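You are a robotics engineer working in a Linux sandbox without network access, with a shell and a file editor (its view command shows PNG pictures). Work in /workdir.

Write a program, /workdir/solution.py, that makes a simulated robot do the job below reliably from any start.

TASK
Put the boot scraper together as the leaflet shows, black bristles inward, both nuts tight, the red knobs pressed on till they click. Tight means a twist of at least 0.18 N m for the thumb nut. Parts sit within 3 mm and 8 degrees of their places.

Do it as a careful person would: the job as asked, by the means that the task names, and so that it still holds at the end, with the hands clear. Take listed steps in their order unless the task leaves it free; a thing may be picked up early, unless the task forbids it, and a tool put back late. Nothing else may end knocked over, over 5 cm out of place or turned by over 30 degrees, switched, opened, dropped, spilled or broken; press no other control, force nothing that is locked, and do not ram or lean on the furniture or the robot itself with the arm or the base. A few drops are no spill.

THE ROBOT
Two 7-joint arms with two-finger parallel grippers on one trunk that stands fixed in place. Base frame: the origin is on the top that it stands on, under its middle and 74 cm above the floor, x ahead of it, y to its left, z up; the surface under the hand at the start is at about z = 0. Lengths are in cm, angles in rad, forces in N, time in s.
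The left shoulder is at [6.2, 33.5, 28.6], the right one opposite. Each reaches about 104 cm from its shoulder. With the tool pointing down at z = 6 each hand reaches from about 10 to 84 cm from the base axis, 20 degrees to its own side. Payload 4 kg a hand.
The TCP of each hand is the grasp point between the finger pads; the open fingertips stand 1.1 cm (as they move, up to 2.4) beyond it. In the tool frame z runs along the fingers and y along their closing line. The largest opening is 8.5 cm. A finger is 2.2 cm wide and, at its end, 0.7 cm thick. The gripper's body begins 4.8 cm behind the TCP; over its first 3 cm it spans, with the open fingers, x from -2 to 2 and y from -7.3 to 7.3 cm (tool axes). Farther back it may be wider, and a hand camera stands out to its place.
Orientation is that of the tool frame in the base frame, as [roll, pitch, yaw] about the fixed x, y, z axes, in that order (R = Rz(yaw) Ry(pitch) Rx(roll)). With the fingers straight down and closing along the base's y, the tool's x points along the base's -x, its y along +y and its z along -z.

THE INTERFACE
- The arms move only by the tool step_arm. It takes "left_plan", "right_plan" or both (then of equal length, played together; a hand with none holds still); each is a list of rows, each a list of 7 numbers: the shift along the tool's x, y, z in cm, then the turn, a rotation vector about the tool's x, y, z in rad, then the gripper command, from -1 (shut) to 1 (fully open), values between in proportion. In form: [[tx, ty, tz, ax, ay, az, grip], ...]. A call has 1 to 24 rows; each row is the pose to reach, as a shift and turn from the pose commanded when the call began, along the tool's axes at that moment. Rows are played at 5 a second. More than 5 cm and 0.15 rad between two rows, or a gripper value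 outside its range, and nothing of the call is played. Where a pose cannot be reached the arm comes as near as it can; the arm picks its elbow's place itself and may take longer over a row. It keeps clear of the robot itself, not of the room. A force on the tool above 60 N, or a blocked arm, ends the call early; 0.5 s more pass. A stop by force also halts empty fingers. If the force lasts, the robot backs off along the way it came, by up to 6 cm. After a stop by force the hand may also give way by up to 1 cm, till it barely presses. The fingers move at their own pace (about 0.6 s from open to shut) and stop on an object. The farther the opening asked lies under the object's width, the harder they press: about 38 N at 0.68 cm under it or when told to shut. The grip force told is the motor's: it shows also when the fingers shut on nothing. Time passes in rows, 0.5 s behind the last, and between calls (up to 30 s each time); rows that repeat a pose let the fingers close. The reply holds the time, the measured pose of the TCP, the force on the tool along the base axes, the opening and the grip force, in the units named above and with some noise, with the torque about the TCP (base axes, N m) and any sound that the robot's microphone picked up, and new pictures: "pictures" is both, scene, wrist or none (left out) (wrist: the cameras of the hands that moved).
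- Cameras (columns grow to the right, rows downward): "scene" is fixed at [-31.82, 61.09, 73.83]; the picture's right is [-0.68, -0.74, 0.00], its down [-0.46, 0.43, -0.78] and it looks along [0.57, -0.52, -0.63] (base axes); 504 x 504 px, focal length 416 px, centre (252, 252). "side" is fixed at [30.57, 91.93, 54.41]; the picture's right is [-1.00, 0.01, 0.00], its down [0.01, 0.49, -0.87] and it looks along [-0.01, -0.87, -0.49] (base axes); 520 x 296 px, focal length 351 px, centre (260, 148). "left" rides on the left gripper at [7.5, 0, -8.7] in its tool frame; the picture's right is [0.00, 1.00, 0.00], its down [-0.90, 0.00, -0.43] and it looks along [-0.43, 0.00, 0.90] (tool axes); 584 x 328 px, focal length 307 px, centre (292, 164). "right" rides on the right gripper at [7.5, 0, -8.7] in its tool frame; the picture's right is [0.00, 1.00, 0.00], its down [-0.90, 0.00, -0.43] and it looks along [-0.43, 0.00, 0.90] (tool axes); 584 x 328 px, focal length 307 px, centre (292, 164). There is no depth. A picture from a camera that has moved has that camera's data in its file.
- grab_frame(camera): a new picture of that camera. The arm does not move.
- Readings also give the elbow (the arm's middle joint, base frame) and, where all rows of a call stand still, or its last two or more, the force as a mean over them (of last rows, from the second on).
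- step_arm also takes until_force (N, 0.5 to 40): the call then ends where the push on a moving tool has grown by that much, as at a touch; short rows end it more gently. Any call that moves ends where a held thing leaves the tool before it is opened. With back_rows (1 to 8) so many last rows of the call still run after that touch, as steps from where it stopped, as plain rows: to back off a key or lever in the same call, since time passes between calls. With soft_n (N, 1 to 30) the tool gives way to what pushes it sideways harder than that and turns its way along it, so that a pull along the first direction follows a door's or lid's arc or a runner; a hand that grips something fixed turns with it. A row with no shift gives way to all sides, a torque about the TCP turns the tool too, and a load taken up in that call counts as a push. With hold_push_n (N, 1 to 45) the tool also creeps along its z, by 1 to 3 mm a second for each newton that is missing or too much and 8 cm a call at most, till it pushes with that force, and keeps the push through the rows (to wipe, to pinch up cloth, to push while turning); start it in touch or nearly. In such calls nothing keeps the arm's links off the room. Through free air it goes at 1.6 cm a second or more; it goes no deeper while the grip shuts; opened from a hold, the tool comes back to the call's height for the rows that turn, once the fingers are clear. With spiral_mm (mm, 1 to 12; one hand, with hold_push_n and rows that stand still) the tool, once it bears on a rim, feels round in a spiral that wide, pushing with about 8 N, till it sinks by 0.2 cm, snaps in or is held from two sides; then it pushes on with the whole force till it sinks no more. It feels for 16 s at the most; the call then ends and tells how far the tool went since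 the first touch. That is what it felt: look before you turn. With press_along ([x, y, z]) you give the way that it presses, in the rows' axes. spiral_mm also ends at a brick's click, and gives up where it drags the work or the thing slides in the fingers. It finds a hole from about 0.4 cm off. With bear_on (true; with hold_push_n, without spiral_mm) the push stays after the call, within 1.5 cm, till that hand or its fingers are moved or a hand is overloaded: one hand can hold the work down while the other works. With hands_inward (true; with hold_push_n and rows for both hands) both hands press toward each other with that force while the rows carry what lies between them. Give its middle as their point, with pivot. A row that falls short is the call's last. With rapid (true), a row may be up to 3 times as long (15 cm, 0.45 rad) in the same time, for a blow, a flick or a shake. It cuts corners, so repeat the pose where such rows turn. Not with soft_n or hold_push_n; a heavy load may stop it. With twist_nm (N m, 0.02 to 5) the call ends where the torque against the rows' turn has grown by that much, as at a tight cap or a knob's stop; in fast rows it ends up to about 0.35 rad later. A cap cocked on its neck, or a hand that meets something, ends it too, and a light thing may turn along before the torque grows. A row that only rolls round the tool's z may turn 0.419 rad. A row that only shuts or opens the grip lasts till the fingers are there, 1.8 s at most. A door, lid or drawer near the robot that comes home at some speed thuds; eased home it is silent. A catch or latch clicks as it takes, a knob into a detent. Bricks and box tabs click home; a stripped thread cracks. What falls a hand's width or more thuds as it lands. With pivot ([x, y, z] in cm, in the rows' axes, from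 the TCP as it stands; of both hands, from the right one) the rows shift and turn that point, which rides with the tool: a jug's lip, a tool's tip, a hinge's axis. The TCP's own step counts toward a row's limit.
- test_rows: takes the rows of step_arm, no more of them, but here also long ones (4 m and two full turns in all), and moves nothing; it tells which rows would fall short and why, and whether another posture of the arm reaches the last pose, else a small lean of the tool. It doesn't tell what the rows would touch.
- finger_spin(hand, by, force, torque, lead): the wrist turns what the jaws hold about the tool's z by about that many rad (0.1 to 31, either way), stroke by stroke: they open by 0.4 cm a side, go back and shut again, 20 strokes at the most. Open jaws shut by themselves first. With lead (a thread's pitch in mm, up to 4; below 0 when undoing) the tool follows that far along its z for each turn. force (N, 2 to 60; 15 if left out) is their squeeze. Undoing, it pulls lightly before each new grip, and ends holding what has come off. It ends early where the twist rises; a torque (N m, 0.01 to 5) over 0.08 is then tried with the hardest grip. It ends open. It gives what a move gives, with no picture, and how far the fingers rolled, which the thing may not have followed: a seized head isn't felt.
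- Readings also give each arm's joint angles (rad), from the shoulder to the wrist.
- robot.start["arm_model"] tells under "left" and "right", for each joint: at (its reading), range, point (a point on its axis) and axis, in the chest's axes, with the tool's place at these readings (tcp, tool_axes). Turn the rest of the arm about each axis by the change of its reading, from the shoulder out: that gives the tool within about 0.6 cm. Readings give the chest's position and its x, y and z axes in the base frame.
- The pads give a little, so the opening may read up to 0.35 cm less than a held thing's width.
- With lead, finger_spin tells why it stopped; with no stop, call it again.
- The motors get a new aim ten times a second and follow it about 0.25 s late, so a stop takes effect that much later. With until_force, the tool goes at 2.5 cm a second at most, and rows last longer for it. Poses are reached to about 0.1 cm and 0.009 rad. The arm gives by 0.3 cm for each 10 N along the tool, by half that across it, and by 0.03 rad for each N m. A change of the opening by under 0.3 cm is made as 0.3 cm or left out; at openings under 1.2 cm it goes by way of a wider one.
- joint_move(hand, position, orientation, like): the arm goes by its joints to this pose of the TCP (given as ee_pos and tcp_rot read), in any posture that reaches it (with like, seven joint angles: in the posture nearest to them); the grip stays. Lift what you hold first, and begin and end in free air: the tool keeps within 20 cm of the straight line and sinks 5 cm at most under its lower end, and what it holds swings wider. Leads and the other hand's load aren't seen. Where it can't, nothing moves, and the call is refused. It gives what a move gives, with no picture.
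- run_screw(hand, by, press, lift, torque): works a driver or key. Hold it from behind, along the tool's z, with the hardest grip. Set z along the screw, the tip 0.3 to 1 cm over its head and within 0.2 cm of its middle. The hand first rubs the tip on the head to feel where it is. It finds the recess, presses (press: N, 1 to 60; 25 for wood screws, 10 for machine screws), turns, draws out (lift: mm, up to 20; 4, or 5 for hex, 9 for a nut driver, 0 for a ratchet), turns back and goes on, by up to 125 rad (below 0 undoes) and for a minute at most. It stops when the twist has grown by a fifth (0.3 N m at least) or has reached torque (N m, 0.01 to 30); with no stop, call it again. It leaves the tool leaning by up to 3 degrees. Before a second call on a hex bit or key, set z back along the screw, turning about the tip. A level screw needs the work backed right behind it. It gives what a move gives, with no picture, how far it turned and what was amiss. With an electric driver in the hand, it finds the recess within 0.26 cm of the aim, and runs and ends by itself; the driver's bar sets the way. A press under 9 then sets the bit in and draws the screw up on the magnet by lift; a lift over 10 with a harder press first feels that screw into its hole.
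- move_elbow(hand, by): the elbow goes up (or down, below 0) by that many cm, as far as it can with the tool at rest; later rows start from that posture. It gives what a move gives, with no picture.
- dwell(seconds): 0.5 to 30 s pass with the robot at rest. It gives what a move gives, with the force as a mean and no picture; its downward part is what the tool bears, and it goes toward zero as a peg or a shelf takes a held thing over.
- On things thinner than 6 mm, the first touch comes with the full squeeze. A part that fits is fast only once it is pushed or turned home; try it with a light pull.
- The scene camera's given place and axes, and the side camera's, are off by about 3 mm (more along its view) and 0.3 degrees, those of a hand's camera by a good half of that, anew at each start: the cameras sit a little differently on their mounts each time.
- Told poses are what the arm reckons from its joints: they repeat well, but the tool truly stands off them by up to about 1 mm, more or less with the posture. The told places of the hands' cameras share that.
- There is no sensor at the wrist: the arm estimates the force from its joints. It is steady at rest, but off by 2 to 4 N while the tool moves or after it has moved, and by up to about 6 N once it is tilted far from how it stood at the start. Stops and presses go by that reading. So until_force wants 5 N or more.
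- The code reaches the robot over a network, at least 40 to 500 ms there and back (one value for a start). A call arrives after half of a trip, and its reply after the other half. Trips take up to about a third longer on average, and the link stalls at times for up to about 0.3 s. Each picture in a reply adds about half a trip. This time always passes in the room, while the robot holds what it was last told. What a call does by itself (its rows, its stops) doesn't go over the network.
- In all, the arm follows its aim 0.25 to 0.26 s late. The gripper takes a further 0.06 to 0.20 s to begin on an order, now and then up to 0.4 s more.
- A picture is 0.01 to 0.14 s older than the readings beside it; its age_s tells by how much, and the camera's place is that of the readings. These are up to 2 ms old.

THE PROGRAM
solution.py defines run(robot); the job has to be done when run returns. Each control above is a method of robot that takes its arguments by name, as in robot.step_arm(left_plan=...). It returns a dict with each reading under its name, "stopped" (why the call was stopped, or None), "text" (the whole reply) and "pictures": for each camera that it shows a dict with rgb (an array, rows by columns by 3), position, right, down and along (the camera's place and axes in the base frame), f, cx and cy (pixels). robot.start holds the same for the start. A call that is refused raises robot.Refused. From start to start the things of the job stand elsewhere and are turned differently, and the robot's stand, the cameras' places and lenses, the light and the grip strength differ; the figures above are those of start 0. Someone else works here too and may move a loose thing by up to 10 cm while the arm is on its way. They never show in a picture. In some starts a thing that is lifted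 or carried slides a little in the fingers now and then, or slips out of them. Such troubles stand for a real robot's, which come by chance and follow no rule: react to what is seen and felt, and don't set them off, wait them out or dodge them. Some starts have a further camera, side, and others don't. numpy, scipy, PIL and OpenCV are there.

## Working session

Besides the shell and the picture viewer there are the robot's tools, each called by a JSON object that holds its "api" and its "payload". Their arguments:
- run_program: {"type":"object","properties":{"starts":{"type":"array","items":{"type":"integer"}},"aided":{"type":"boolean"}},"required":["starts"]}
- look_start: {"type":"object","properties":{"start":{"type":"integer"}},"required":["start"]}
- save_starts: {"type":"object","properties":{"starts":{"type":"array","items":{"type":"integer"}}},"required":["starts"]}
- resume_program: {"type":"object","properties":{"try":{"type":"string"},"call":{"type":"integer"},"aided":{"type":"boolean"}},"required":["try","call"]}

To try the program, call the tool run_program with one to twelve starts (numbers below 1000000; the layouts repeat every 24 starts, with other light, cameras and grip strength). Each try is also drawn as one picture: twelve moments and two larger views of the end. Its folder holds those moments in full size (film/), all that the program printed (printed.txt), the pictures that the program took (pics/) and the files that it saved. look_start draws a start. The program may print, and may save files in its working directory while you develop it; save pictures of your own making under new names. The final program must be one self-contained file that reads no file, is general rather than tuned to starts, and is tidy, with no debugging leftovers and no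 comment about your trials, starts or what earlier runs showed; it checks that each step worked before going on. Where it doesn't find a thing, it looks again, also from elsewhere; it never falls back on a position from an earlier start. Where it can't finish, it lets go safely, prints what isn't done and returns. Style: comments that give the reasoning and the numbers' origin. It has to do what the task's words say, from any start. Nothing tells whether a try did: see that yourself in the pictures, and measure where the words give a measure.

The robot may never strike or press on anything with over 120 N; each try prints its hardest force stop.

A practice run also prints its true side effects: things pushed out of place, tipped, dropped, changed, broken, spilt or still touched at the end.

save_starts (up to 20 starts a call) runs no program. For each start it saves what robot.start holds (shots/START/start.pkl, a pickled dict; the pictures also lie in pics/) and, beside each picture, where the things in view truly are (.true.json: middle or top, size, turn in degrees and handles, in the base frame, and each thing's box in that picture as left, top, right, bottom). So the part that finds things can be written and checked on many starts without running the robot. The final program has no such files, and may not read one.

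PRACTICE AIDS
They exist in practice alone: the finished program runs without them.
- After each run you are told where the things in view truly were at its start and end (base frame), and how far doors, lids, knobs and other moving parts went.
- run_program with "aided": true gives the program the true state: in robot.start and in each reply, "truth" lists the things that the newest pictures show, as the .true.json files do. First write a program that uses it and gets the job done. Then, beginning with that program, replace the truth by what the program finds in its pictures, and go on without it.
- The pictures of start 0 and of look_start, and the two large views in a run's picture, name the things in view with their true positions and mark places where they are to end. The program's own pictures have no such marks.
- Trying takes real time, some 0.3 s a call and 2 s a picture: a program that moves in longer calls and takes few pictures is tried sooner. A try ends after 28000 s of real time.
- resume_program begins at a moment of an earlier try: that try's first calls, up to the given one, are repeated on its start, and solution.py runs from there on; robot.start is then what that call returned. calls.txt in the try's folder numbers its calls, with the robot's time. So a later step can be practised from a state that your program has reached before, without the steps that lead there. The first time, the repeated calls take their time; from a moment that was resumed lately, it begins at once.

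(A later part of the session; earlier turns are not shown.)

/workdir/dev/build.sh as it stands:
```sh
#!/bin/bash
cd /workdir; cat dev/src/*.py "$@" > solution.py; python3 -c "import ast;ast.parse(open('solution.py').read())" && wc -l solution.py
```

```bash
cd /workdir; cat dev/src/70_scene.py; ls runs/029_start495 | tail -30; ls runs/029_start499 | head -60
```

```text
# ------------------------------------------------------------------ scene

# Where parts are looked for, as x, y and z spans in the board's frame.
NEAR_BOARD = (-26, 23), (-51, 44), (1, 9)
ALL_ROUND = (-36, 30), (-60, 56), (1, 9)
ON_SCRAPER = (-14, 14), (-19, 19), (9, 18)
BASE_OUTLINE, BOARD_OUTLINE = Outline(BASE, 0.6), Outline(BOARD, 0.8)


def upright_belief(pose, sideways, height):
    """The prior for the board or the scraper's base, which stand flat on the table."""
    return belief(pose, (sideways, sideways, height), (0.003, 0.003, sideways / 15))


def green_plate(sights, middle, reach):
    """Roughly where in a square the base's plate lies: a green rectangle with a 4 cm border that isn't green."""
    grid = np.moveaxis(np.mgrid[-reach:reach, -reach:reach, 0:1], 0, -1)[:, :, 0] + middle + PLATE_TOP * Z
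    green = 0
    for sight in sights:
        pixels, depth = sight.view.project(grid)
        odds = np.minimum(sight.view.odds(GREEN, OTHER, pixels), sight.view.odds(GREEN, ROBOT, pixels))
        green += np.clip(odds, -1, 1) * sight.unhidden(pixels, depth)
    cells, results = np.moveaxis(np.mgrid[-23:24, -23:24], 0, -1), []
    for heading in circle(72)[:36]:
        out = (np.abs(cells @ turn(Z, heading)[:2, :2]) - (PLATE_X, PLATE_Y)).max(-1)
        merit = mean_over(green, np.select([out < 0, out < 4], [1.0, -0.5]))
        x, y, _ = grid.reshape(-1, 3)[merit.argmax()]
        results.append((merit.max(), shift(x, y, 0) @ turn(Z, heading)))
    return max(results, key=lambda result: result[0])[1]


def find_board(views):
    """The board's frame from these views, or None. At first the base stands in its middle."""
    sights = [Sight(view) for view in views]
    base = green_plate(sights, 50 * X, 70)  # all that the arms reach
    base = Outline(BASE + BOARD[:1], 1.5).fit(base, sights, (3, 2, 1.5, 1, 0.7), upright_belief(base, 4, 0.05))
    odds = np.concatenate([sight.odds(GREEN, sight.cover(BASE[:1].at(base))[0]) for sight in sights])
    if len(odds) < 300 or odds.mean() < 0:
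        return None

    def leaflet_shows(pose):
        """The base looks the same both ways round. The leaflet is bright and full of
        print, and neither it nor the wall can be where the robot is."""
        if STATION.at(pose).clearance((MAST + COLUMNS).poses[:, :3, 3]) < 2:
            return -np.inf
        face, total = pose @ LEAFLET.poses[0], 0
        for sight in sights:
            grey = sight.view.tone.mean(-1)
            detail = cv2.GaussianBlur(np.abs(grey - cv2.GaussianBlur(grey, (0, 0), 2)), (0, 0), 1)
            paper = (detail > 0.25) & (cv2.dilate(grey, np.ones((5, 5))) > np.percentile(grey, 75))
            pixels, depth = sight.view.project(apply(face, np.mgrid[-13:14, -19:20, 1.5:2].reshape(3, -1).T))
            shows = sight.unhidden(pixels, depth) & ((sight.view.eye - face[:3, 3]) @ face[:3, 2] > 0)
            total += np.sum((sight.view.read(paper, pixels) - 0.35) * shows)
        return total

    return levelled(max(base, base @ HALF_Z, key=leaflet_shows))


class Part:
    def __init__(self, kind, pose):
        self.kind, self.pose = kind, pose
        self.seat = None      # once the part is on one
        self.is_home = False  # a nut once it is tight, a knob once it has clicked
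        self.is_lost = False  # once it has slipped from the fingers

    @property
    def shape(self):
        return self.kind.shape.at(self.pose)

    @property
    def middle(self):
        return self.kind.middle(self.pose)

    def gap_to(self, other):
        return other.shape.clearance(apply(self.pose, self.kind.points), enough=5)


class Scene:
    """Where everything is, and the looking that keeps this true."""

    def __init__(self, body):
        self.body, self.parts = body, []
        self.failures = []  # the arm's side and the tool's pose of each way that has gone wrong
        self.phantoms = []  # parts that were seen from afar, but didn't show from close by
        for arm in body.arms:
            arm.mount = camera_mount(body.robot.start['pictures'][arm.side])
        self.board = self.base = self.first_sight_of_board()
        for arm in body.arms:
            arm.rest = self.rest_posture(arm)

    def first_sight_of_board(self):
        """From the fixed cameras; if the arms hide it, they rise and the hands' cameras help."""
        pictures = dict(self.body.robot.start['pictures'])
        for _ in range(3):
            around = MAST + COLUMNS + union(arm.shape() for arm in self.body.arms) + box(TABLE, 70, 60, (-4, 0))
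            board = find_board([View(picture, around) for picture in pictures.values()])
            if board is not None:
                return board
            for arm in self.body.arms:
                arm.slide(shift(-5, 0, 10) @ arm.tool)
            pictures = {name: self.body.robot.grab_frame(camera=name)['pictures'][name] for name in pictures}
        raise Setback("the scraper's base wasn't found")

    def rest_posture(self, arm):
        """The hand hangs 40 cm over the table, as far to its own side as the wall allows."""
        for bearing in np.arange(60, -61, -10) * DEG * np.sign(SHOULDERS[arm.side][1]):
            tool = shift(*SHOULDERS[arm.side][:2], 40) @ turn(Z, bearing) @ shift(32, 0, 0) @ turn(X, np.pi)
            options, costs = postures(arm.side, tool[None])
            posture = options[0, costs[0].argmin()]
            if arm.clearance(posture[None], self.fixtures()) >= 3:
                return posture
        return arm.posture

    def fixtures(self):
        return (TABLE_TOP + BOARD + STATION).at(self.board) + MAST + COLUMNS

    def things(self, but=None):
        return BASE.at(self.base) + union(part.shape for part in self.parts if part is not but and not part.is_lost)

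    def supports(self, but=None):
        return (TABLE_TOP + BOARD).at(self.board) + self.things(but)

    def obstacles(self, arm, but=None):
        """All that this arm must keep clear of, with the other arm at rest."""
        return self.fixtures() + self.things(but) + arm.other.shape(arm.other.rest)

    def loose(self, *kinds):
        return [part for part in self.parts if part.kind in kinds and part.seat is None]

    def part_on(self, seat):
        return next((part for part in self.parts if part.seat is seat), None)

    def is_on_plate(self, part):
        """Whether any of a part is over the scraper's plate."""
        cloud = apply(inverse(self.base) @ part.pose, part.kind.points)
        return np.any(np.all(np.abs(cloud[:, :2]) < (PLATE_X - 0.3, PLATE_Y - 0.3), 1))

    def is_held_down(self, part):
        """Whether a part is fast on its seat, or has a later one resting on it."""
        later = [other for other in self.parts
                 if part.seat and other.seat and SEATS.index(other.seat) > SEATS.index(part.seat)]
        return part.is_home or any(part.gap_to(other) < 0.5 for other in later)

    def neighbours(self, part):
        """The parts that are near enough to keep fingers from this one and can be taken away, loose ones first."""
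        near = [other for other in self.parts if other is not part and part.gap_to(other) < 4]
        return sorted((other for other in near if not self.is_held_down(other)),
                      key=lambda other: (other.seat is not None, part.gap_to(other)))

    def failures_near(self, part):
        return sum(length(tool[:3, 3] - part.middle) < part.kind.outline.radius + 3 for _, tool in self.failures)

    def forget_failures(self):
        """With nothing else left to try, what has gone wrong gets another chance."""
        self.failures, self.phantoms = [], []

    def missing(self, kind):
        return kind.count - sum(part.kind is kind for part in self.parts)

    def park(self, arm):
        if not arm.is_resting:
            arm.travel(arm.rest, self.fixtures() + self.things() + arm.other.shape())

    def go(self, arm, posture):
        self.park(arm.other)
        arm.travel(posture, self.obstacles(arm, arm.part))

    def view(self, arm):
        """A new picture from this hand."""
        picture = self.body.robot.grab_frame(camera=arm.side)['pictures'][arm.side]
        return View(picture, self.fixtures() + arm.shape() + arm.other.shape(), arm.mount)

    def look_at(self, target, distance, slant, earlier=(), but=None):
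        """Takes a picture of a place, from about this slant and away from the earlier eyes."""
        outward = np.array([Z] + [apply(turn(Z, bearing) @ turn(Y, tilt * DEG), Z)
                                  for tilt in (15, 30, 45) for bearing in circle(12)])
        # The target is put 6 degrees above the picture's middle, well clear of the fingers.
        cameras = np.array([frame(-out, X, target + distance * out) @ turn(Z, circle(12)) for out in outward])
        tools = cameras.reshape(-1, 4, 4) @ turn(X, -6 * DEG) @ inverse(CAMERA)
        around = np.r_[[target], target + 1.5 * apply(turn(Z, circle(6)), X)]
        blockers = self.fixtures() + self.things(but)
        hidden = [np.mean(blockers.cast(eye, around - eye)[0] < 0.9) for eye in target + distance * outward]
        wish = 4 * np.abs(angle_between(outward, Z) - slant) + 15 * np.array(hidden)
        for view in earlier:
            wish += 12 * np.maximum(0.75 - angle_between(outward, view.eye - target), 0)
        wish = np.repeat(wish, 12) + 6 * np.maximum(angle_between(tools[:, :3, 2], -Z) - 0.5, 0)
        choices = []
        for arm in self.body.arms:
            options, costs = postures(arm.side, tools)
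            costs = costs + effort(arm.posture, options) + wish[:, None] + arm.reluctance(target)
            choices += [(c.min(), arm, q[c.argmin()]) for q, c in zip(options, costs) if np.isfinite(c.min())]
        obstacles = {arm: self.obstacles(arm) for arm in self.body.arms}
        clear = ((arm, posture) for _, arm, posture in sorted(choices, key=lambda choice: choice[0])
                 if arm.clearance(posture[None], obstacles[arm]) >= 2.5)
        for arm, posture in itertools.islice(clear, 6):
            try:
                self.go(arm, posture)
                return self.view(arm)
            except NoWay:
                continue
        raise NoWay('no place to look from')

    def sights(self, views, place, but=None):
        """The views that show a place, with all that is known in them but one part."""
        others = self.things(but)
        return [Sight(view, others) for view in views if view.faces(place)]

    def base_in(self, views, but=None):
        """The scraper's frame as these views show it. From close by, this makes up for the arm's
        own error in that posture, which is up to a millimetre."""
        others = self.things(but)[len(BASE):] + (but.shape if but else Shape())
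        prior = belief(self.base, (0.12, 0.12, 0.05), (0.002, 0.002, 0.004))
        sights = [Sight(view, others) for view in views]
        base = BASE_OUTLINE.fit(self.base, sights, (0.4, 0.25, 0.15), prior)
        if BASE_OUTLINE.share(base, sights) < 0.3:
            raise Setback("the scraper isn't where it was")
        return base

    def find_base(self, views):
        """Finds the scraper's base anew. If it has been moved, the parts on it have gone along."""
        seated = self.things()[len(BASE):].at(inverse(self.base))

        def fitted(pose):
            for reaches in ((1.5, 1.2, 0.8), (0.8, 0.5, 0.3, 0.2)):
                sights = [Sight(view, seated.at(pose)) for view in views]
                pose = BASE_OUTLINE.fit(pose, sights, reaches, upright_belief(pose, 2, 0.05))
            return BASE_OUTLINE.share(pose, sights), levelled(pose)

        share, base = fitted(self.base)
        if share < 0.57:
            plate = green_plate([Sight(view, seated.at(self.base)) for view in views], self.base[:3, 3], 28)
            plate = plate if plate[:3, 0] @ self.base[:3, 0] > 0 else plate @ HALF_Z
            guesses = [pose @ turn(Z, angle * DEG) for pose in (base, plate) for angle in (0, -3, 3, -6, 6)]
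            share, base = max([(share, base), *map(fitted, guesses)], key=lambda result: result[0])
        for part in self.parts:
            part.pose = base @ inverse(self.base) @ part.pose
        self.base = base

    def survey(self):
        """Finds all loose parts anew: along the board first, then round it till none is missing."""
        rounds = [[(-4, y, 0.1) for y in (36, 18, 0, -20, -40)],
                  [(-20, -44, 0.4), (8, -30, 0.5), (-20, -20, 0.4)],
                  [(-20, 10, 0.4), (8, 24, 0.5), (-18, 36, 0.4)],
                  [(0, 0, 0.6), (-8, -30, 0.7), (-8, 28, 0.7)]]
        views = []
        for places in rounds:
            for x, y, slant in places:
                with contextlib.suppress(NoWay):
                    views.append(self.look_at(apply(self.board, (x, y, 2)), 42, slant))
            self.parts = [part for part in self.parts if part.seat is not None]
            self.find_base(views)
            self.board = levelled(BOARD_OUTLINE.fit(self.board, [Sight(view, self.things()) for view in views],
                                                    (0.8, 0.5, 0.3, 0.2), upright_belief(self.board, 1, 0.05)))
            for block in [NEAR_BOARD] if places is rounds[0] else [ALL_ROUND, ON_SCRAPER]:
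                self.find_parts(views, block)
            if not any(self.missing(kind) for kind in KINDS):
                return

    def search(self, kind, views, block, ruled_out, but=None):
        """The pose and lead of the likeliest part of a kind in a block of space, or None.
        Seeds that came to nothing are noted."""
        heights, xs, ys = np.mgrid[slice(*block[2], 1.5), slice(*block[0], GRID_STEP), slice(*block[1], GRID_STEP)]
        grid, others = apply(self.board, np.stack([xs, ys, heights], -1)), self.things(but)
        sights = [Sight(view, others) for view in views]
        for seed in itertools.islice(kind.seeds(sights, self.board, grid), 10):
            showing = [sight for sight in sights if sight.view.faces(seed[:3, 3])]
            if showing and not any(np.allclose(seed, other) for other in ruled_out):
                pose, lead = kind.identify(seed, showing, self.supports(but))
                # A true pose sinks into other things with one face at most, and only by its error.
                gaps = (self.fixtures() + others).distances(apply(pose, kind.points)).min(0)
                if gaps.min() > -0.9 and np.mean(gaps < -0.2) < 0.3 and kind.shows(pose, showing):
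                    if not any(old.kind is kind and kind.apart(pose, old.pose)[0] < 3 for old in self.phantoms):
                        return pose, lead
                ruled_out.append(seed)
        return None

    def find_parts(self, views, block):
        """Adds the missing parts that these views show."""
        for kind in KINDS:
            ruled_out = []
            while self.missing(kind) and (found := self.search(kind, views, block, ruled_out)):
                self.parts.append(Part(kind, found[0]))

    def refresh(self, views, but=None):
        """Fits the loose parts again in these views, and tells whether all are still there."""
        for part in self.parts:
            sights = self.sights(views, part.middle, part) if part.seat is None and part is not but else []
            if any(part.kind.is_gone(part.pose, sight) for sight in sights):
                return False
            if sights:
                prior = belief(part.pose, (0.2, 0.2, 0.03), (0.01, 0.01, 0.04))
                pose = part.kind.outline.fit(part.pose, sights, (0.4, 0.25), prior)
                if part.kind.shows(pose, sights):
                    part.pose = pose
        return True

    def examine(self, part):
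        """Looks at a part closely, from two or more sides, till it is clear how it lies."""
        kind, views, found = part.kind, [], None
        x, y, z = apply(inverse(self.board), part.middle)
        reach = kind.outline.radius + 4
        block = (x - reach, x + reach), (y - reach, y + reach), (max(1, z - 6), max(9, z + 4))
        while len(views) < 5 and not (found and found[1] > 15):
            views.append(self.look_at(part.middle, 21 if kind.is_round else 25, 0.5, views, part))
            if len(views) > 1:
                found = self.search(kind, views, block, [], part)
                part.pose = found[0] if found else part.pose
                if any(kind.is_gone(part.pose, sight) for sight in self.sights(views, part.middle, part)):
                    raise Setback("a %s isn't where it was" % kind.name)
        if not found:
            self.phantoms.append(part)
            raise Setback("a %s doesn't show from close by" % kind.name)
        if not self.refresh(views, part):
            raise Setback('something has been moved')

    def look_in_hand(self, arm):
        """Takes a picture and finds the held part between the fingers, where it may have slid."""
        part, kind, view = arm.part, arm.part.kind, self.view(arm)
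        sight, axes, pads = Sight(view, self.things(part)), arm.tool[:3, :3], apply(arm.tool, 1.5 * Z)
        expected = arm.tool @ inverse(arm.first_hold)
        steady = kind.outline.fit(expected, [sight], (0.3, 0.2, 0.15),
                                  belief(expected, (0.08, 0.03, 0.05), (0.01, 0.015, 0.01), axes))
        slid = []
        for x, z, pitch in itertools.product((-0.7, 0, 0.7), (0, 0.7), (-0.25, 0, 0.25)):
            pose = twisted(expected, np.r_[axes @ (x, 0, z), axes[:, 1] * pitch], pads)
            slid.append(kind.outline.fit(pose, [sight], (0.7, 0.45, 0.3, 0.2, 0.15),
                                         belief(pose, (1, 0.05, 1), (0.02, 0.3, 0.03), axes)))
        # One picture says little about depth, so a slide has to explain it clearly better.
        best = max(slid, key=lambda pose: kind.evidence(pose, sight))
        has_slid = kind.evidence(best, sight) > 1.1 * kind.evidence(steady, sight) + 15
        part.pose = kind.nearest_twin(best if has_slid else steady, expected)
        arm.hold = inverse(part.pose) @ arm.tool
        if has_slid:
            arm.first_hold = arm.hold
            distance, angle = kind.apart(part.pose, expected)
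            if distance > 1.0 or angle > 10 * DEG:  # too far to be measured well; it is better taken anew
                raise Setback('a %s has slid in the fingers' % kind.name)
        return view

    def confirm(self, part, seat, height, views):
        """Whether a part sits so high over its seat, seen from two sides, or from more in doubt."""
        kind, nominal = part.kind, raised(seat.pose, height)
        part.pose = kind.nearest_twin(self.base @ nominal, part.pose)
        while len(views) < 4:
            views = views + [self.look_at(part.middle, 22, 0.7, views, part)]
            sights = self.sights(views, part.middle, part)
            if len(sights) > 1:
                expected = kind.nearest_twin(self.base_in(views, part) @ nominal, part.pose)
                seen = kind.refit(expected, sights)[1]
                if kind.is_at(seen, expected) and kind.shows(seen, sights):
                    return True
        return False

    def adopt(self, part):
        """Takes note of a loose part that lies on a free seat as it should; tells whether it does."""
        for seat in SEATS:
            if seat.kind is part.kind and not self.part_on(seat) and any(
                    part.kind.is_at(part.pose, raised(self.base @ seat.pose, height)) for height in (0, seat.proud)):
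                part.seat = seat
        return part.seat is not None
321_confirm.pkl
322_confirm.pkl
323_confirm.pkl
324_confirm.pkl
325_tighten.pkl
326_survey.pkl
327_survey.pkl
328_survey.pkl
329_survey.pkl
330_survey.pkl
331_confirm.pkl
332_confirm.pkl
333_confirm.pkl
334_confirm.pkl
335_confirm.pkl
336_confirm.pkl
337_confirm.pkl
338_confirm.pkl
339_confirm.pkl
340_confirm.pkl
341_confirm.pkl
342_confirm.pkl
343_tighten.pkl
calls.txt
film
film.png
log.txt
pics
printed.txt
solution.py
001_survey.pkl
002_survey.pkl
003_survey.pkl
004_survey.pkl
005_survey.pkl
006_examine.pkl
007_examine.pkl
008_take.pkl
009_hand.pkl
010_hand.pkl
011_hand.pkl
012_fit.pkl
013_confirm.pkl
014_examine.pkl
015_examine.pkl
016_take.pkl
017_hand.pkl
018_survey.pkl
019_survey.pkl
020_survey.pkl
021_survey.pkl
022_survey.pkl
023_confirm.pkl
024_confirm.pkl
025_examine.pkl
026_examine.pkl
027_examine.pkl
028_examine.pkl
029_take.pkl
030_hand.pkl
031_examine.pkl
032_examine.pkl
033_examine.pkl
034_examine.pkl
035_take.pkl
036_hand.pkl
037_examine.pkl
038_examine.pkl
039_examine.pkl
040_examine.pkl
041_take.pkl
042_hand.pkl
043_examine.pkl
044_examine.pkl
045_examine.pkl
046_examine.pkl
047_take.pkl
048_hand.pkl
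049_examine.pkl
050_examine.pkl
051_examine.pkl
052_examine.pkl
053_take.pkl
054_hand.pkl
055_examine.pkl
056_examine.pkl
057_examine.pkl
058_examine.pkl
059_take.pkl
060_hand.pkl
```

```bash
cd /workdir; grep -n -E "view 0(7[5-9]|8[0-4])|PRINT|^ *[0-9.]+ (take|examine|tighten|survey)" runs/029_start495/log.txt | awk '$2>800 && $2<1000' | cut -c1-200; echo; awk '$0 ~ /8[89][0-9]\.[0-9]|9[0-2][0-9]\.[0-9]/' runs/029_start495/calls.txt | head -50 | cut -c1-160; echo; head -3 runs/029_start499/calls.txt; grep -n -E "view 0(1[7-9]|2[0-9])|PRINT" runs/029_start499/log.txt | head -20 | cut -c1-200
```

```text
530: 906.2     view 079_tighten
532: 910.3     view 080_confirm
536: 910.3 examine thumb nut at [-21.2 -14.4   1.2] tilt 158
538: 913.5     view 081_examine
540: 917.2     view 082_examine
544: 917.2 PRINT Setback: no thumb nut can be grasped.
545: 917.2 survey 
549: 929.1     view 083_survey
551: 931.8     view 084_survey
567: 984.9 examine thumb nut at [-21.4 -14.4   0.6] tilt 13

424 880.2 s step_arm
425 881.3 s step_arm
426 882.6 s step_arm
427 883.6 s step_arm
428 885.1 s step_arm
429 887.7 s step_arm
430 889.4 s step_arm
431 890.4 s step_arm
432 891.7 s step_arm
433 892.9 s step_arm
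434 894.0 s step_arm
435 895.0 s step_arm
436 896.1 s step_arm
437 897.3 s step_arm
438 898.4 s step_arm
439 899.8 s step_arm
440 901.1 s step_arm
441 903.0 s step_arm
442 906.2 s step_arm
443 906.6 s grab_frame
444 910.3 s joint_move
445 910.7 s grab_frame
446 913.5 s joint_move
447 913.9 s grab_frame
448 917.2 s joint_move
449 917.5 s grab_frame
450 923.3 s joint_move
451 927.2 s joint_move
452 929.1 s joint_move
453 929.5 s grab_frame
773 1880.3 s step_arm
774 1883.0 s step_arm
775 1884.4 s step_arm
776 1887.1 s step_arm
777 1888.9 s step_arm
778 1891.4 s step_arm
779 1892.5 s step_arm
780 1893.9 s step_arm
781 1896.3 s step_arm
782 1897.8 s step_arm
783 1900.2 s step_arm
784 1901.9 s step_arm
785 1906.5 s step_arm
786 1908.0 s step_arm
787 1910.7 s step_arm
788 1912.3 s step_arm
789 1915.4 s step_arm
790 1917.0 s step_arm
791 1919.7 s step_arm
792 1921.3 s step_arm

1 8.5 s joint_move
2 11.1 s joint_move
3 11.2 s grab_frame
77: 117.0     view 017_hand
82: 121.7 PRINT Setback: a sole brush slipped from the fingers.
85: 124.5     view 018_survey
87: 126.1     view 019_survey
89: 129.3     view 020_survey
91: 132.2     view 021_survey
95: 140.2     view 022_survey
98: 158.4     view 023_confirm
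100: 160.9     view 024_confirm
105: 162.3     view 025_examine
107: 164.7     view 026_examine
113: 176.9     view 027_examine
115: 180.1     view 028_examine
120: 189.7     view 029_take
636: 952.9 PRINT Setback: a sole brush slipped from the fingers.
819:1233.9 PRINT Not done: put on a sole brush, put on a sole brush, put on a clamp bar, put on a clamp bar, put on a thumb nut, put on a thumb nut, put on a side brush, put on a side brush, put on a 
820:1233.9 PRINT sim 1234 real 1645
```

```bash
cd /workdir; export OMP_NUM_THREADS=1; awk '$2>155 && $2<170' runs/029_start499/calls.txt; sed -n 96,112p runs/029_start499/log.txt | cut -c1-200; python3 dev/mkres.py 029_start499 25; dev/build.sh dev/log.py tmp/x_res.py; awk 'length>120' dev/src/*.py
```

```text
76 158.4 s joint_move
77 158.4 s grab_frame
78 160.9 s joint_move
79 161.0 s grab_frame
80 162.3 s joint_move
81 162.4 s grab_frame
82 164.7 s joint_move
83 164.7 s grab_frame
 140.2    survey -> base [34.16 10.99  0.  ] missing [0, 0, 0, 0, 0] cpu 14.9
 158.4       joint r 0 {'dq': 0.01} [38.2   7.95 15.53] F [-1.2  0.1 -1.5] Mz -0.05 gap 8.50 el [ 31. -20.  60.] 
 158.4     view 023_confirm
 160.9       joint r 0 {'dq': 0.01} [33.46 14.41 16.12] F [-0.4 -0.3 -0.5] Mz 0.22 gap 8.50 el [20. -4. 56.] 
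 160.9     view 024_confirm
 160.9    base_in -> [-0.16  0.05 -0.1   0.06 -0.1   0.06] cpu 0.1
 160.9    confirm -> True sole brush err [ 0.06 -0.01 -0.  ] tilt 0/0 cpu 0.4
 160.9 examine sole brush at [-0.3 -4.4  4.7] tilt 90
 162.3       joint r 0 {'dq': 0.01} [33.95 11.26 18.84] F [-0.9  1.2  0.4] Mz 0.23 gap 8.50 el [19. -7. 58.] 
 162.3     view 025_examine
 164.7       joint r 0 {'dq': 0.02} [36.8   4.48 19.14] F [-0.4  1.  -1.1] Mz 0.06 gap 8.50 el [ 21. -18.  65.] 
 164.7     view 026_examine
 164.7    examine -> sole brush at [-0.4 -4.5  4.8] tilt 90 err [ 0.09  0.03 -0.02] tilt 90/90 cpu 1.2
 164.7 examine sole brush at [-7.1 21.   3.4] tilt 0
 171.0       joint r 0 {'dq': 0.04} [ 47.36 -35.77  30.66] F [ 0.2  0.4 -0.3] Mz 0.08 gap 8.50 el [ 17. -34.  69.] 
 174.0       joint r 0 {'dq': 0.15} [ 21.95 -60.76  39.99] F [-0.3  0.1 -1.2] Mz 0.1 gap 8.50 el [  6. -33.  71.] 
 176.9       joint l 0 {'dq': 0.02} [30.98 34.03 17.59] F [-1.2  2.1  0.3] Mz 0.06 gap 0.00 el [16. 35. 69.] 
2412 solution.py
```

{"api": "resume_program", "payload": {"try": "029_start499", "call": 79, "aided": true}}

```text
start 499: the program ran to its end; ended at 1648 s after 875 calls; force stops 0; side effects: none; picture: runs/030_start499/film.png
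truly, at the start (base frame, cm): sole brush middle [27.0, 32.0, 3.4], turned -90.0 degrees; sole brush middle [27.0, 39.0, 3.4], turned -90.0 degrees; sole brush middle [22.4, 45.2, 3.4], turned -95.0 degrees; clamp bar middle [40.0, 38.0, 3.5], turned -90.0 degrees; clamp bar middle [45.5, 38.0, 3.5], turned 90.0 degrees; side brush middle [31.0, -21.3, 2.9], turned 3.0 degrees; side brush middle [52.4, -21.0, 2.5], turned -5.0 degrees; side brush middle [41.7, -12.5, 2.9], turned 180.0 degrees; side brush middle [41.7, -26.5, 2.9], turned 180.0 degrees; thumb nut middle [12.6, -6.1, 0.8], turned 176.0 degrees; red knob middle [14.5, -31.4, 1.1], turned 64.0 degrees; thumb nut middle [17.5, -21.6, 2.0], turned -22.0 degrees; red knob middle [24.8, -27.4, 2.3], turned 83.0 degrees; boot scraper leaflet middle [61.3, 11.0, 13.3], turned -90.0 degrees; boot scraper base middle [34.0, 11.0, 8.3], turned -90.0 degrees; boot scraper board middle [34.0, 11.0, 1.0], turned -90.0 degrees
truly, at the end (base frame, cm): sole brush middle [34.1, 6.1, 4.6], turned -90.0 degrees; sole brush middle [34.1, 11.1, 4.6], turned -90.0 degrees; sole brush middle [34.1, 16.1, 4.6], turned -90.0 degrees; clamp bar middle [26.1, 11.1, 4.9], turned -90.0 degrees; clamp bar middle [42.0, 11.0, 4.9], turned 90.0 degrees; side brush middle [34.0, 0.2, 9.1], turned 90.0 degrees; side brush middle [34.0, 21.9, 12.5], turned -90.0 degrees; side brush middle [34.0, 0.2, 12.5], turned 90.0 degrees; side brush middle [34.0, 22.0, 9.1], turned -90.0 degrees; thumb nut middle [42.4, 11.0, 4.5], turned 139.0 degrees; red knob middle [34.0, -1.2, 15.4], turned 45.0 degrees; thumb nut middle [25.6, 11.0, 4.5], turned 26.0 degrees; red knob middle [34.0, 23.2, 15.4], turned -139.0 degrees; blue football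 shirt middle [31.6, 65.0, 4.2], its own corners (two of the hem, then the upper outer ends) [[25.2, 65.7, 0.6], [33.1, 67.4, 0.5], [34.4, 57.6, 3.0], [26.1, 70.1, 0.5]], the middle of its top edge [40.9, 59.0, 0.6], 15% lying open; small laundry basket middle [31.5, 64.5, 4.3], turned -90.0 degrees
Setback: a side brush slipped from the fingers.
The boot scraper is put together.
sim 1648 real 2403
```

```bash
cd /workdir; export OMP_NUM_THREADS=1; grep -v -E "^ *[0-9.]+ {5,}" runs/030_start499/log.txt | grep -v -E "view |base_in|in hand" | head -60 | cut -c1-170; python3 dev/mkres.py 029_start495 82; dev/build.sh dev/log.py tmp/x_res.py; cat tmp/x_res.py | cut -c1-300 | head -5
```

```text
 161.0 survey 
 184.1    survey -> base [34.24 10.99  0.  ] missing [0, 0, 0, 0, 0] cpu 24.0
 214.6    confirm -> True sole brush err [ 0.14 -0.01 -0.  ] tilt 0/0 cpu 0.7
 214.6 examine sole brush at [-0.3 -4.5  4.8] tilt 90
 219.4    examine -> sole brush at [-0.4 -4.5  4.8] tilt 90 err [ 0.09  0.03 -0.  ] tilt 90/90 cpu 1.9
 219.4 take sole brush right slant 1 open +0.9 hold [-7.45 -1.82  0.47]
 238.7 put_down 
 250.8    put_down ->  cpu 1.0
 250.8 examine sole brush at [-7.1 21.   3.4] tilt 0
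 265.9    examine -> sole brush at [-7.1 21.   3.5] tilt 0 err [ 0.17 -0.03  0.12] tilt 0/0 cpu 1.6
 265.9 take sole brush left slant 20 open +1.4 hold [-3.8   0.    3.21]
 291.2 insert seat 1 left slant 18 open +0.6
 294.2 tuck_in 
 300.7    insert -> True off [ 0.01 -0.01  0.11] cpu 0.9
 307.3    confirm -> True sole brush err [ 0.14 -0.01 -0.  ] tilt 0/0 cpu 0.6
 307.3 examine sole brush at [-27.    6.    1.6] tilt 91
 320.1    examine -> sole brush at [-27.2   6.    1.5] tilt 93 err [-0.04  0.   -0.12] tilt 93/92 cpu 1.4
 320.1 take sole brush left slant 35 open +1.4 hold [-1.75  3.    2.18]
 347.2 put_down 
 370.4    put_down ->  cpu 3.9
 370.4 examine sole brush at [-9.  30.   3.4] tilt 0
 377.2    examine -> sole brush at [-7.5 30.   3.4] tilt 0 err [ 0.06  0.05 -0.01] tilt 0/0 cpu 1.1
 377.2 take sole brush left slant 20 open +1.4 hold [3.8  0.   3.21]
 401.5 insert seat 2 left slant 20 open +0.6
 404.1 tuck_in 
 410.6    insert -> True off [-0.2   0.05  0.05] cpu 0.5
 419.5    confirm -> True sole brush err [ 0.13 -0.01 -0.  ] tilt 0/0 cpu 0.5
 419.5 examine clamp bar at [10.8 26.8  3.5] tilt 1
 427.0    examine -> clamp bar at [11.4 27.   3.3] tilt 0 err [ 0.   -0.03 -0.16] tilt 0/0 cpu 1.7
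 427.0 take clamp bar left slant 0 open +1.4 hold [4.91 1.03 2.91]
 448.4 insert seat 3 left slant 0 open +0.6
 455.0    insert -> True off [-0.19 -0.09 -0.14] cpu 0.9
 462.8    confirm -> True clamp bar err [ 0.19  0.09 -0.  ] tilt 0/2 cpu 0.6
 462.8 examine clamp bar at [ 5.8 27.   3.3] tilt 0
 468.8    examine -> clamp bar at [ 5.8 27.   3.3] tilt 0 err [ 0.    0.01 -0.18] tilt 0/0 cpu 1.4
 468.8 take clamp bar left slant 0 open +1.4 hold [4.91 1.03 2.91]
 505.3 insert seat 4 left slant 0 open +0.6
 511.7    insert -> True off [-0.11 -0.02 -0.02] cpu 0.9
 519.6    confirm -> True clamp bar err [ 0.09 -0.02 -0.  ] tilt 0/2 cpu 0.6
 519.6 examine thumb nut at [-21.5 -17.4   0.5] tilt 3
 525.6    examine -> thumb nut at [-21.6 -17.1   0.7] tilt 1 err [ 0.01 -0.01 -0.08] tilt 1/0 cpu 1.1
 525.6 take thumb nut left slant 1 open +1.4 hold [-0.    0.    3.01]
 547.7 insert seat 5 left slant 1 open +0.6
 553.6    insert -> True off [-0.1  -0.02  0.53] cpu 0.6
 562.1    confirm -> True thumb nut err [ 0.24 -0.01 -0.  ] tilt 0/0 cpu 0.5
 562.1 tighten 
 827.7    measured_stroke -> 0.39 cpu 0.0
 839.1    measured_stroke -> 0.53 cpu 0.0
 848.6    confirm -> True thumb nut err [ 0.24 -0.01 -0.  ] tilt 0/0 cpu 0.5
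 848.6    tighten ->  cpu 1.3
 848.6 examine thumb nut at [-16.7 -32.5   2. ] tilt 3
 864.2    examine -> thumb nut at [-16.7 -32.6   1.9] tilt 3 err [ 0.04  0.01 -0.05] tilt 3/0 cpu 1.2
 864.2 take thumb nut left slant 3 open +1.4 hold [-0.    0.    2.76]
 894.0 insert seat 6 left slant 1 open +0.9
 899.9    insert -> True off [-0.22  0.04  0.48] cpu 0.5
 907.0    confirm -> True thumb nut err [ 0.24 -0.02 -0.  ] tilt 0/0 cpu 0.4
 907.0 tighten 
1160.3    measured_stroke -> 0.39 cpu 0.0
1172.0    measured_stroke -> 0.33 cpu 0.0
1180.0    confirm -> True thumb nut err [ 0.24 -0.02 -0.  ] tilt 0/0 cpu 0.3
2412 solution.py

_ST={'B': [[0.9999993455509611, -0.0011440689005767827, 0.0, 33.97109581282776], [0.0011440689005756384, 0.9999993455519612, 0.0, 11.121788795378155], [-0.0, 0.0, 0.9999999999989999, 0.0], [0.0, 0.0, 0.0, 1.0]], 'board': [[0.9999998568419635, -0.0005350813511683821, 0.0, 34.02197888288951], [0.00053
def _init(self,body):
    self.body,self.parts,self.failures,self.phantoms=body,[],[],[]
    self.base,self.board=np.array(_ST['B']),np.array(_ST['board']); _S['body']=body
```

View /workdir/runs/030_start499/film.png

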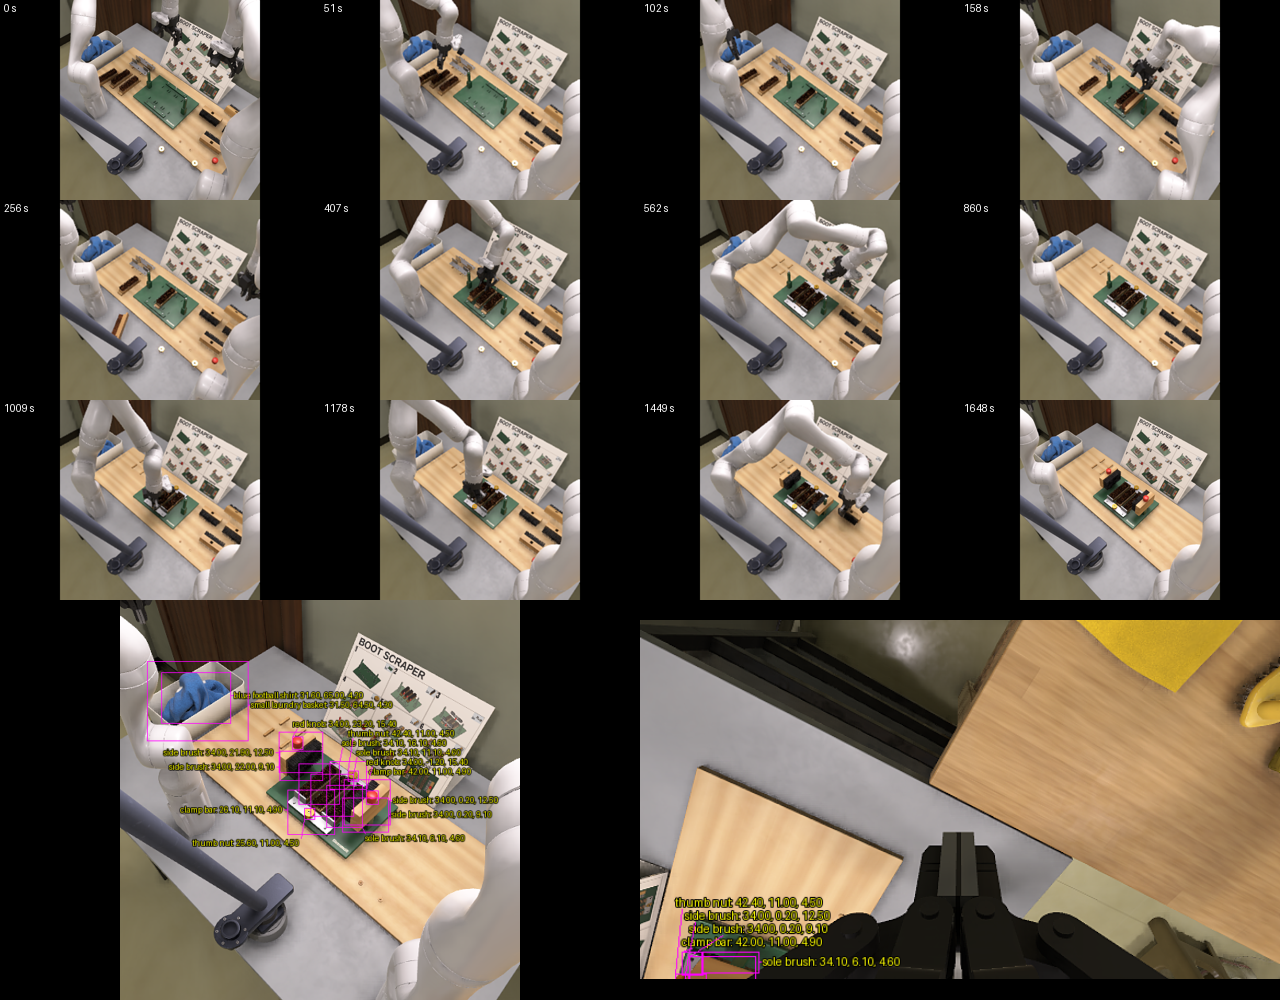

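{"api": "resume_program", "payload": {"try": "029_start495", "call": 449, "aided": true}}

```text
start 495: the program ran to its end; ended at 1943 s after 504 calls; force stops 0; side effects: none; picture: runs/031_start495/film.png
truly, at the start (base frame, cm): sole brush middle [24.1, 31.9, 3.4], turned -107.0 degrees; sole brush middle [27.0, 39.0, 3.4], turned -90.0 degrees; sole brush middle [20.2, 45.5, 3.4], turned 74.0 degrees; clamp bar middle [39.9, 38.0, 3.5], turned -90.0 degrees; clamp bar middle [45.5, 38.0, 3.5], turned 90.0 degrees; side brush middle [30.2, -12.5, 2.9], turned -180.0 degrees; side brush middle [31.4, -31.8, 2.9], turned 107.0 degrees; side brush middle [43.2, -12.8, 2.9], turned -174.0 degrees; side brush middle [50.0, -30.7, 2.9], turned -31.0 degrees; thumb nut middle [12.2, -7.0, 0.8], turned 169.0 degrees; red knob middle [19.6, -18.7, 2.3], turned -46.0 degrees; thumb nut middle [12.0, -14.0, 0.8], turned -71.0 degrees; red knob middle [13.0, -27.2, 1.1], turned 110.0 degrees; boot scraper leaflet middle [61.3, 11.0, 13.3], turned -90.0 degrees; boot scraper base middle [34.0, 11.0, 8.3], turned -90.0 degrees; boot scraper board middle [34.0, 11.0, 1.0], turned -90.0 degrees
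truly, at the end (base frame, cm): sole brush middle [34.1, 6.1, 4.6], turned -90.0 degrees; sole brush middle [34.1, 16.0, 4.6], turned -90.0 degrees; sole brush middle [34.0, 11.0, 4.6], turned 90.0 degrees; clamp bar middle [26.1, 11.1, 4.9], turned -90.0 degrees; clamp bar middle [41.9, 11.0, 4.9], turned 90.0 degrees; side brush middle [34.0, 0.2, 9.1], turned 90.0 degrees; side brush middle [34.0, 0.2, 12.5], turned 90.0 degrees; side brush middle [33.9, 21.9, 12.5], turned -90.0 degrees; side brush middle [34.0, 22.0, 9.1], turned -91.0 degrees; thumb nut middle [25.6, 11.1, 4.5], turned 80.0 degrees; red knob middle [34.0, -1.1, 15.4], turned -32.0 degrees; thumb nut middle [42.4, 11.1, 4.5], turned 164.0 degrees; red knob middle [34.0, 23.3, 15.4], turned -113.0 degrees; blue football shirt middle [31.6, 65.0, 4.2], its own corners (two of the hem, then the upper outer ends) [[25.2, 65.7, 0.6], [33.1, 67.4, 0.5], [34.4, 57.6, 3.0], [26.0, 70.1, 0.5]], the middle of its top edge [40.8, 59.0, 0.6], 15% lying open; small laundry basket middle [31.5, 64.5, 4.3], turned -90.0 degrees
The boot scraper is put together.
sim 1942 real 3433
```

```bash
cd /workdir; grep -v -E "^ *[0-9.]+ {5,}" runs/031_start495/log.txt | grep -v -E "view |base_in" | head -50 | cut -c1-170; grep -c . runs/031_start495/log.txt
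```

```text
 917.5 survey 
 983.0    survey -> base [33.95 11.14  0.  ] missing [0, 0, 0, 0, 0] cpu 49.9
 983.0 examine thumb nut at [-21.5 -14.3   0.8] tilt 179
1003.4    examine -> thumb nut at [-21.3 -14.3   0.8] tilt 179  cpu 1.1
1003.4 take thumb nut right slant 46 open +1.4 hold [-1.25  0.   -1.08]
1026.5    in hand moved [ 0.02  0.02 -0.05] [-0.01  0.49 -0.01] err [0.07 0.02 0.09] tilt 178/179
1026.5 put_down 
1046.3    put_down ->  cpu 0.9
1046.3 examine thumb nut at [-6.1 26.9  2.5] tilt 90
1066.0    examine -> thumb nut at [-6.3 26.6  2.5] tilt 88 err [-0.02 -0.01 -0.  ] tilt 88/90 cpu 1.1
1066.0 take thumb nut left slant 43 open +1.4 hold [-1.5   0.    2.59]
1086.1    in hand moved [-0.02 -0.01  0.03] [ 0.15  0.54 -0.15] err [0.05 0.05 0.  ] tilt 89/90
1086.1 put_down 
1105.7    put_down ->  cpu 0.6
1105.7 examine thumb nut at [-6.1 23.9  2. ] tilt 0
1114.5    examine -> thumb nut at [-5.8 23.8  2. ] tilt 1 err [-0.04  0.    0.01] tilt 1/0 cpu 1.0
1114.5 take thumb nut left slant 14 open +1.4 hold [-0.5   0.    2.94]
1133.5    in hand moved [ 0.01 -0.    0.02] [-0.07 -0.02  0.02] err [-0.03  0.07 -0.03] tilt 1/1
1142.2 insert seat 6 left slant 13 open +0.6
1142.2    in hand moved [-0.05  0.    0.07] [-0.25 -0.24  0.06] err [ 0.01  0.05 -0.11] tilt 0/0
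1144.9    in hand moved [ 0.   -0.01 -0.02] [ 0.19 -0.55 -0.04] err [-0.08  0.03 -0.05] tilt 1/0
1150.5    insert -> True off [ 0.01 -0.12  0.56] cpu 0.5
1158.8    confirm -> True thumb nut err [-0.05  0.14 -0.  ] tilt 0/0 cpu 0.4
1158.8 tighten 
1389.5    measured_stroke -> 0.21 cpu 0.0
1485.4    measured_stroke -> 0.42 cpu 0.0
1501.6    measured_stroke -> 0.60 cpu 0.0
1511.3    confirm -> True thumb nut err [-0.05  0.04 -0.  ] tilt 0/0 cpu 0.5
1511.3    tighten ->  cpu 1.6
1511.3 examine side brush at [ 16.  -41.8   2.8] tilt 180
1526.7    examine -> side brush at [ 16.1 -41.8   2.9] tilt 180 err [0.02 0.01 0.02] tilt 180/0 cpu 1.0
1526.7 take side brush right slant 0 open +1.4 hold [2.5  1.27 1.75]
1544.1    in hand moved [0.05 0.   0.  ] [-0.08 -0.17  0.25] err [ 0.01  0.03 -0.03] tilt 0/0
1554.5 insert seat 7 right slant 0 open +1.4
1554.5    in hand moved [-0.01  0.01 -0.01] [ 0.34 -0.15 -0.12] err [-0.05  0.04 -0.03] tilt 0/0
1557.1    in hand moved [ 0.03 -0.03 -0.02] [-0.2  -0.06 -0.09] err [-0.04 -0.01 -0.  ] tilt 0/0
1567.6    insert -> True off [-0.02 -0.01 -0.02] cpu 0.7
1578.3    confirm -> True side brush err [-0.04  0.04 -0.  ] tilt 0/2 cpu 0.4
1578.3 examine side brush at [ -3.9 -23.5   2.9] tilt 0
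1588.2    examine -> side brush at [ -3.7 -23.5   2.9] tilt 0 err [-0.01  0.1  -0.03] tilt 0/0 cpu 1.1
1588.2 take side brush right slant 0 open +1.4 hold [-2.5   1.27  1.75]
1611.1    in hand moved [ 0.02 -0.02  0.  ] [-0.41 -0.97 -0.05] err [ 0.02 -0.05 -0.01] tilt 1/1
1620.7 insert seat 8 right slant 1 open +1.4
1620.7    in hand moved [ 0.04  0.06 -0.04] [ 0.45  0.58 -0.16] err [-0.02 -0.02  0.04] tilt 1/1
1623.4    in hand moved [ 0.05 -0.05  0.14] [ 0.05 -2.76 -0.17] err [-0.    0.04  0.09] tilt 3/4
1634.3    insert -> True off [-0.08  0.08  0.06] cpu 0.7
1645.0    confirm -> True side brush err [-0.05  0.04 -0.  ] tilt 0/1 cpu 0.4
1645.0 examine side brush at [  9.3 -23.9   2.9] tilt 0
1651.7    examine -> side brush at [  9.2 -23.9   2.9] tilt 0 err [-0.04  0.05  0.02] tilt 0/0 cpu 1.1
1651.7 take side brush right slant 0 open +1.4 hold [2.5  1.27 1.75]
601
```

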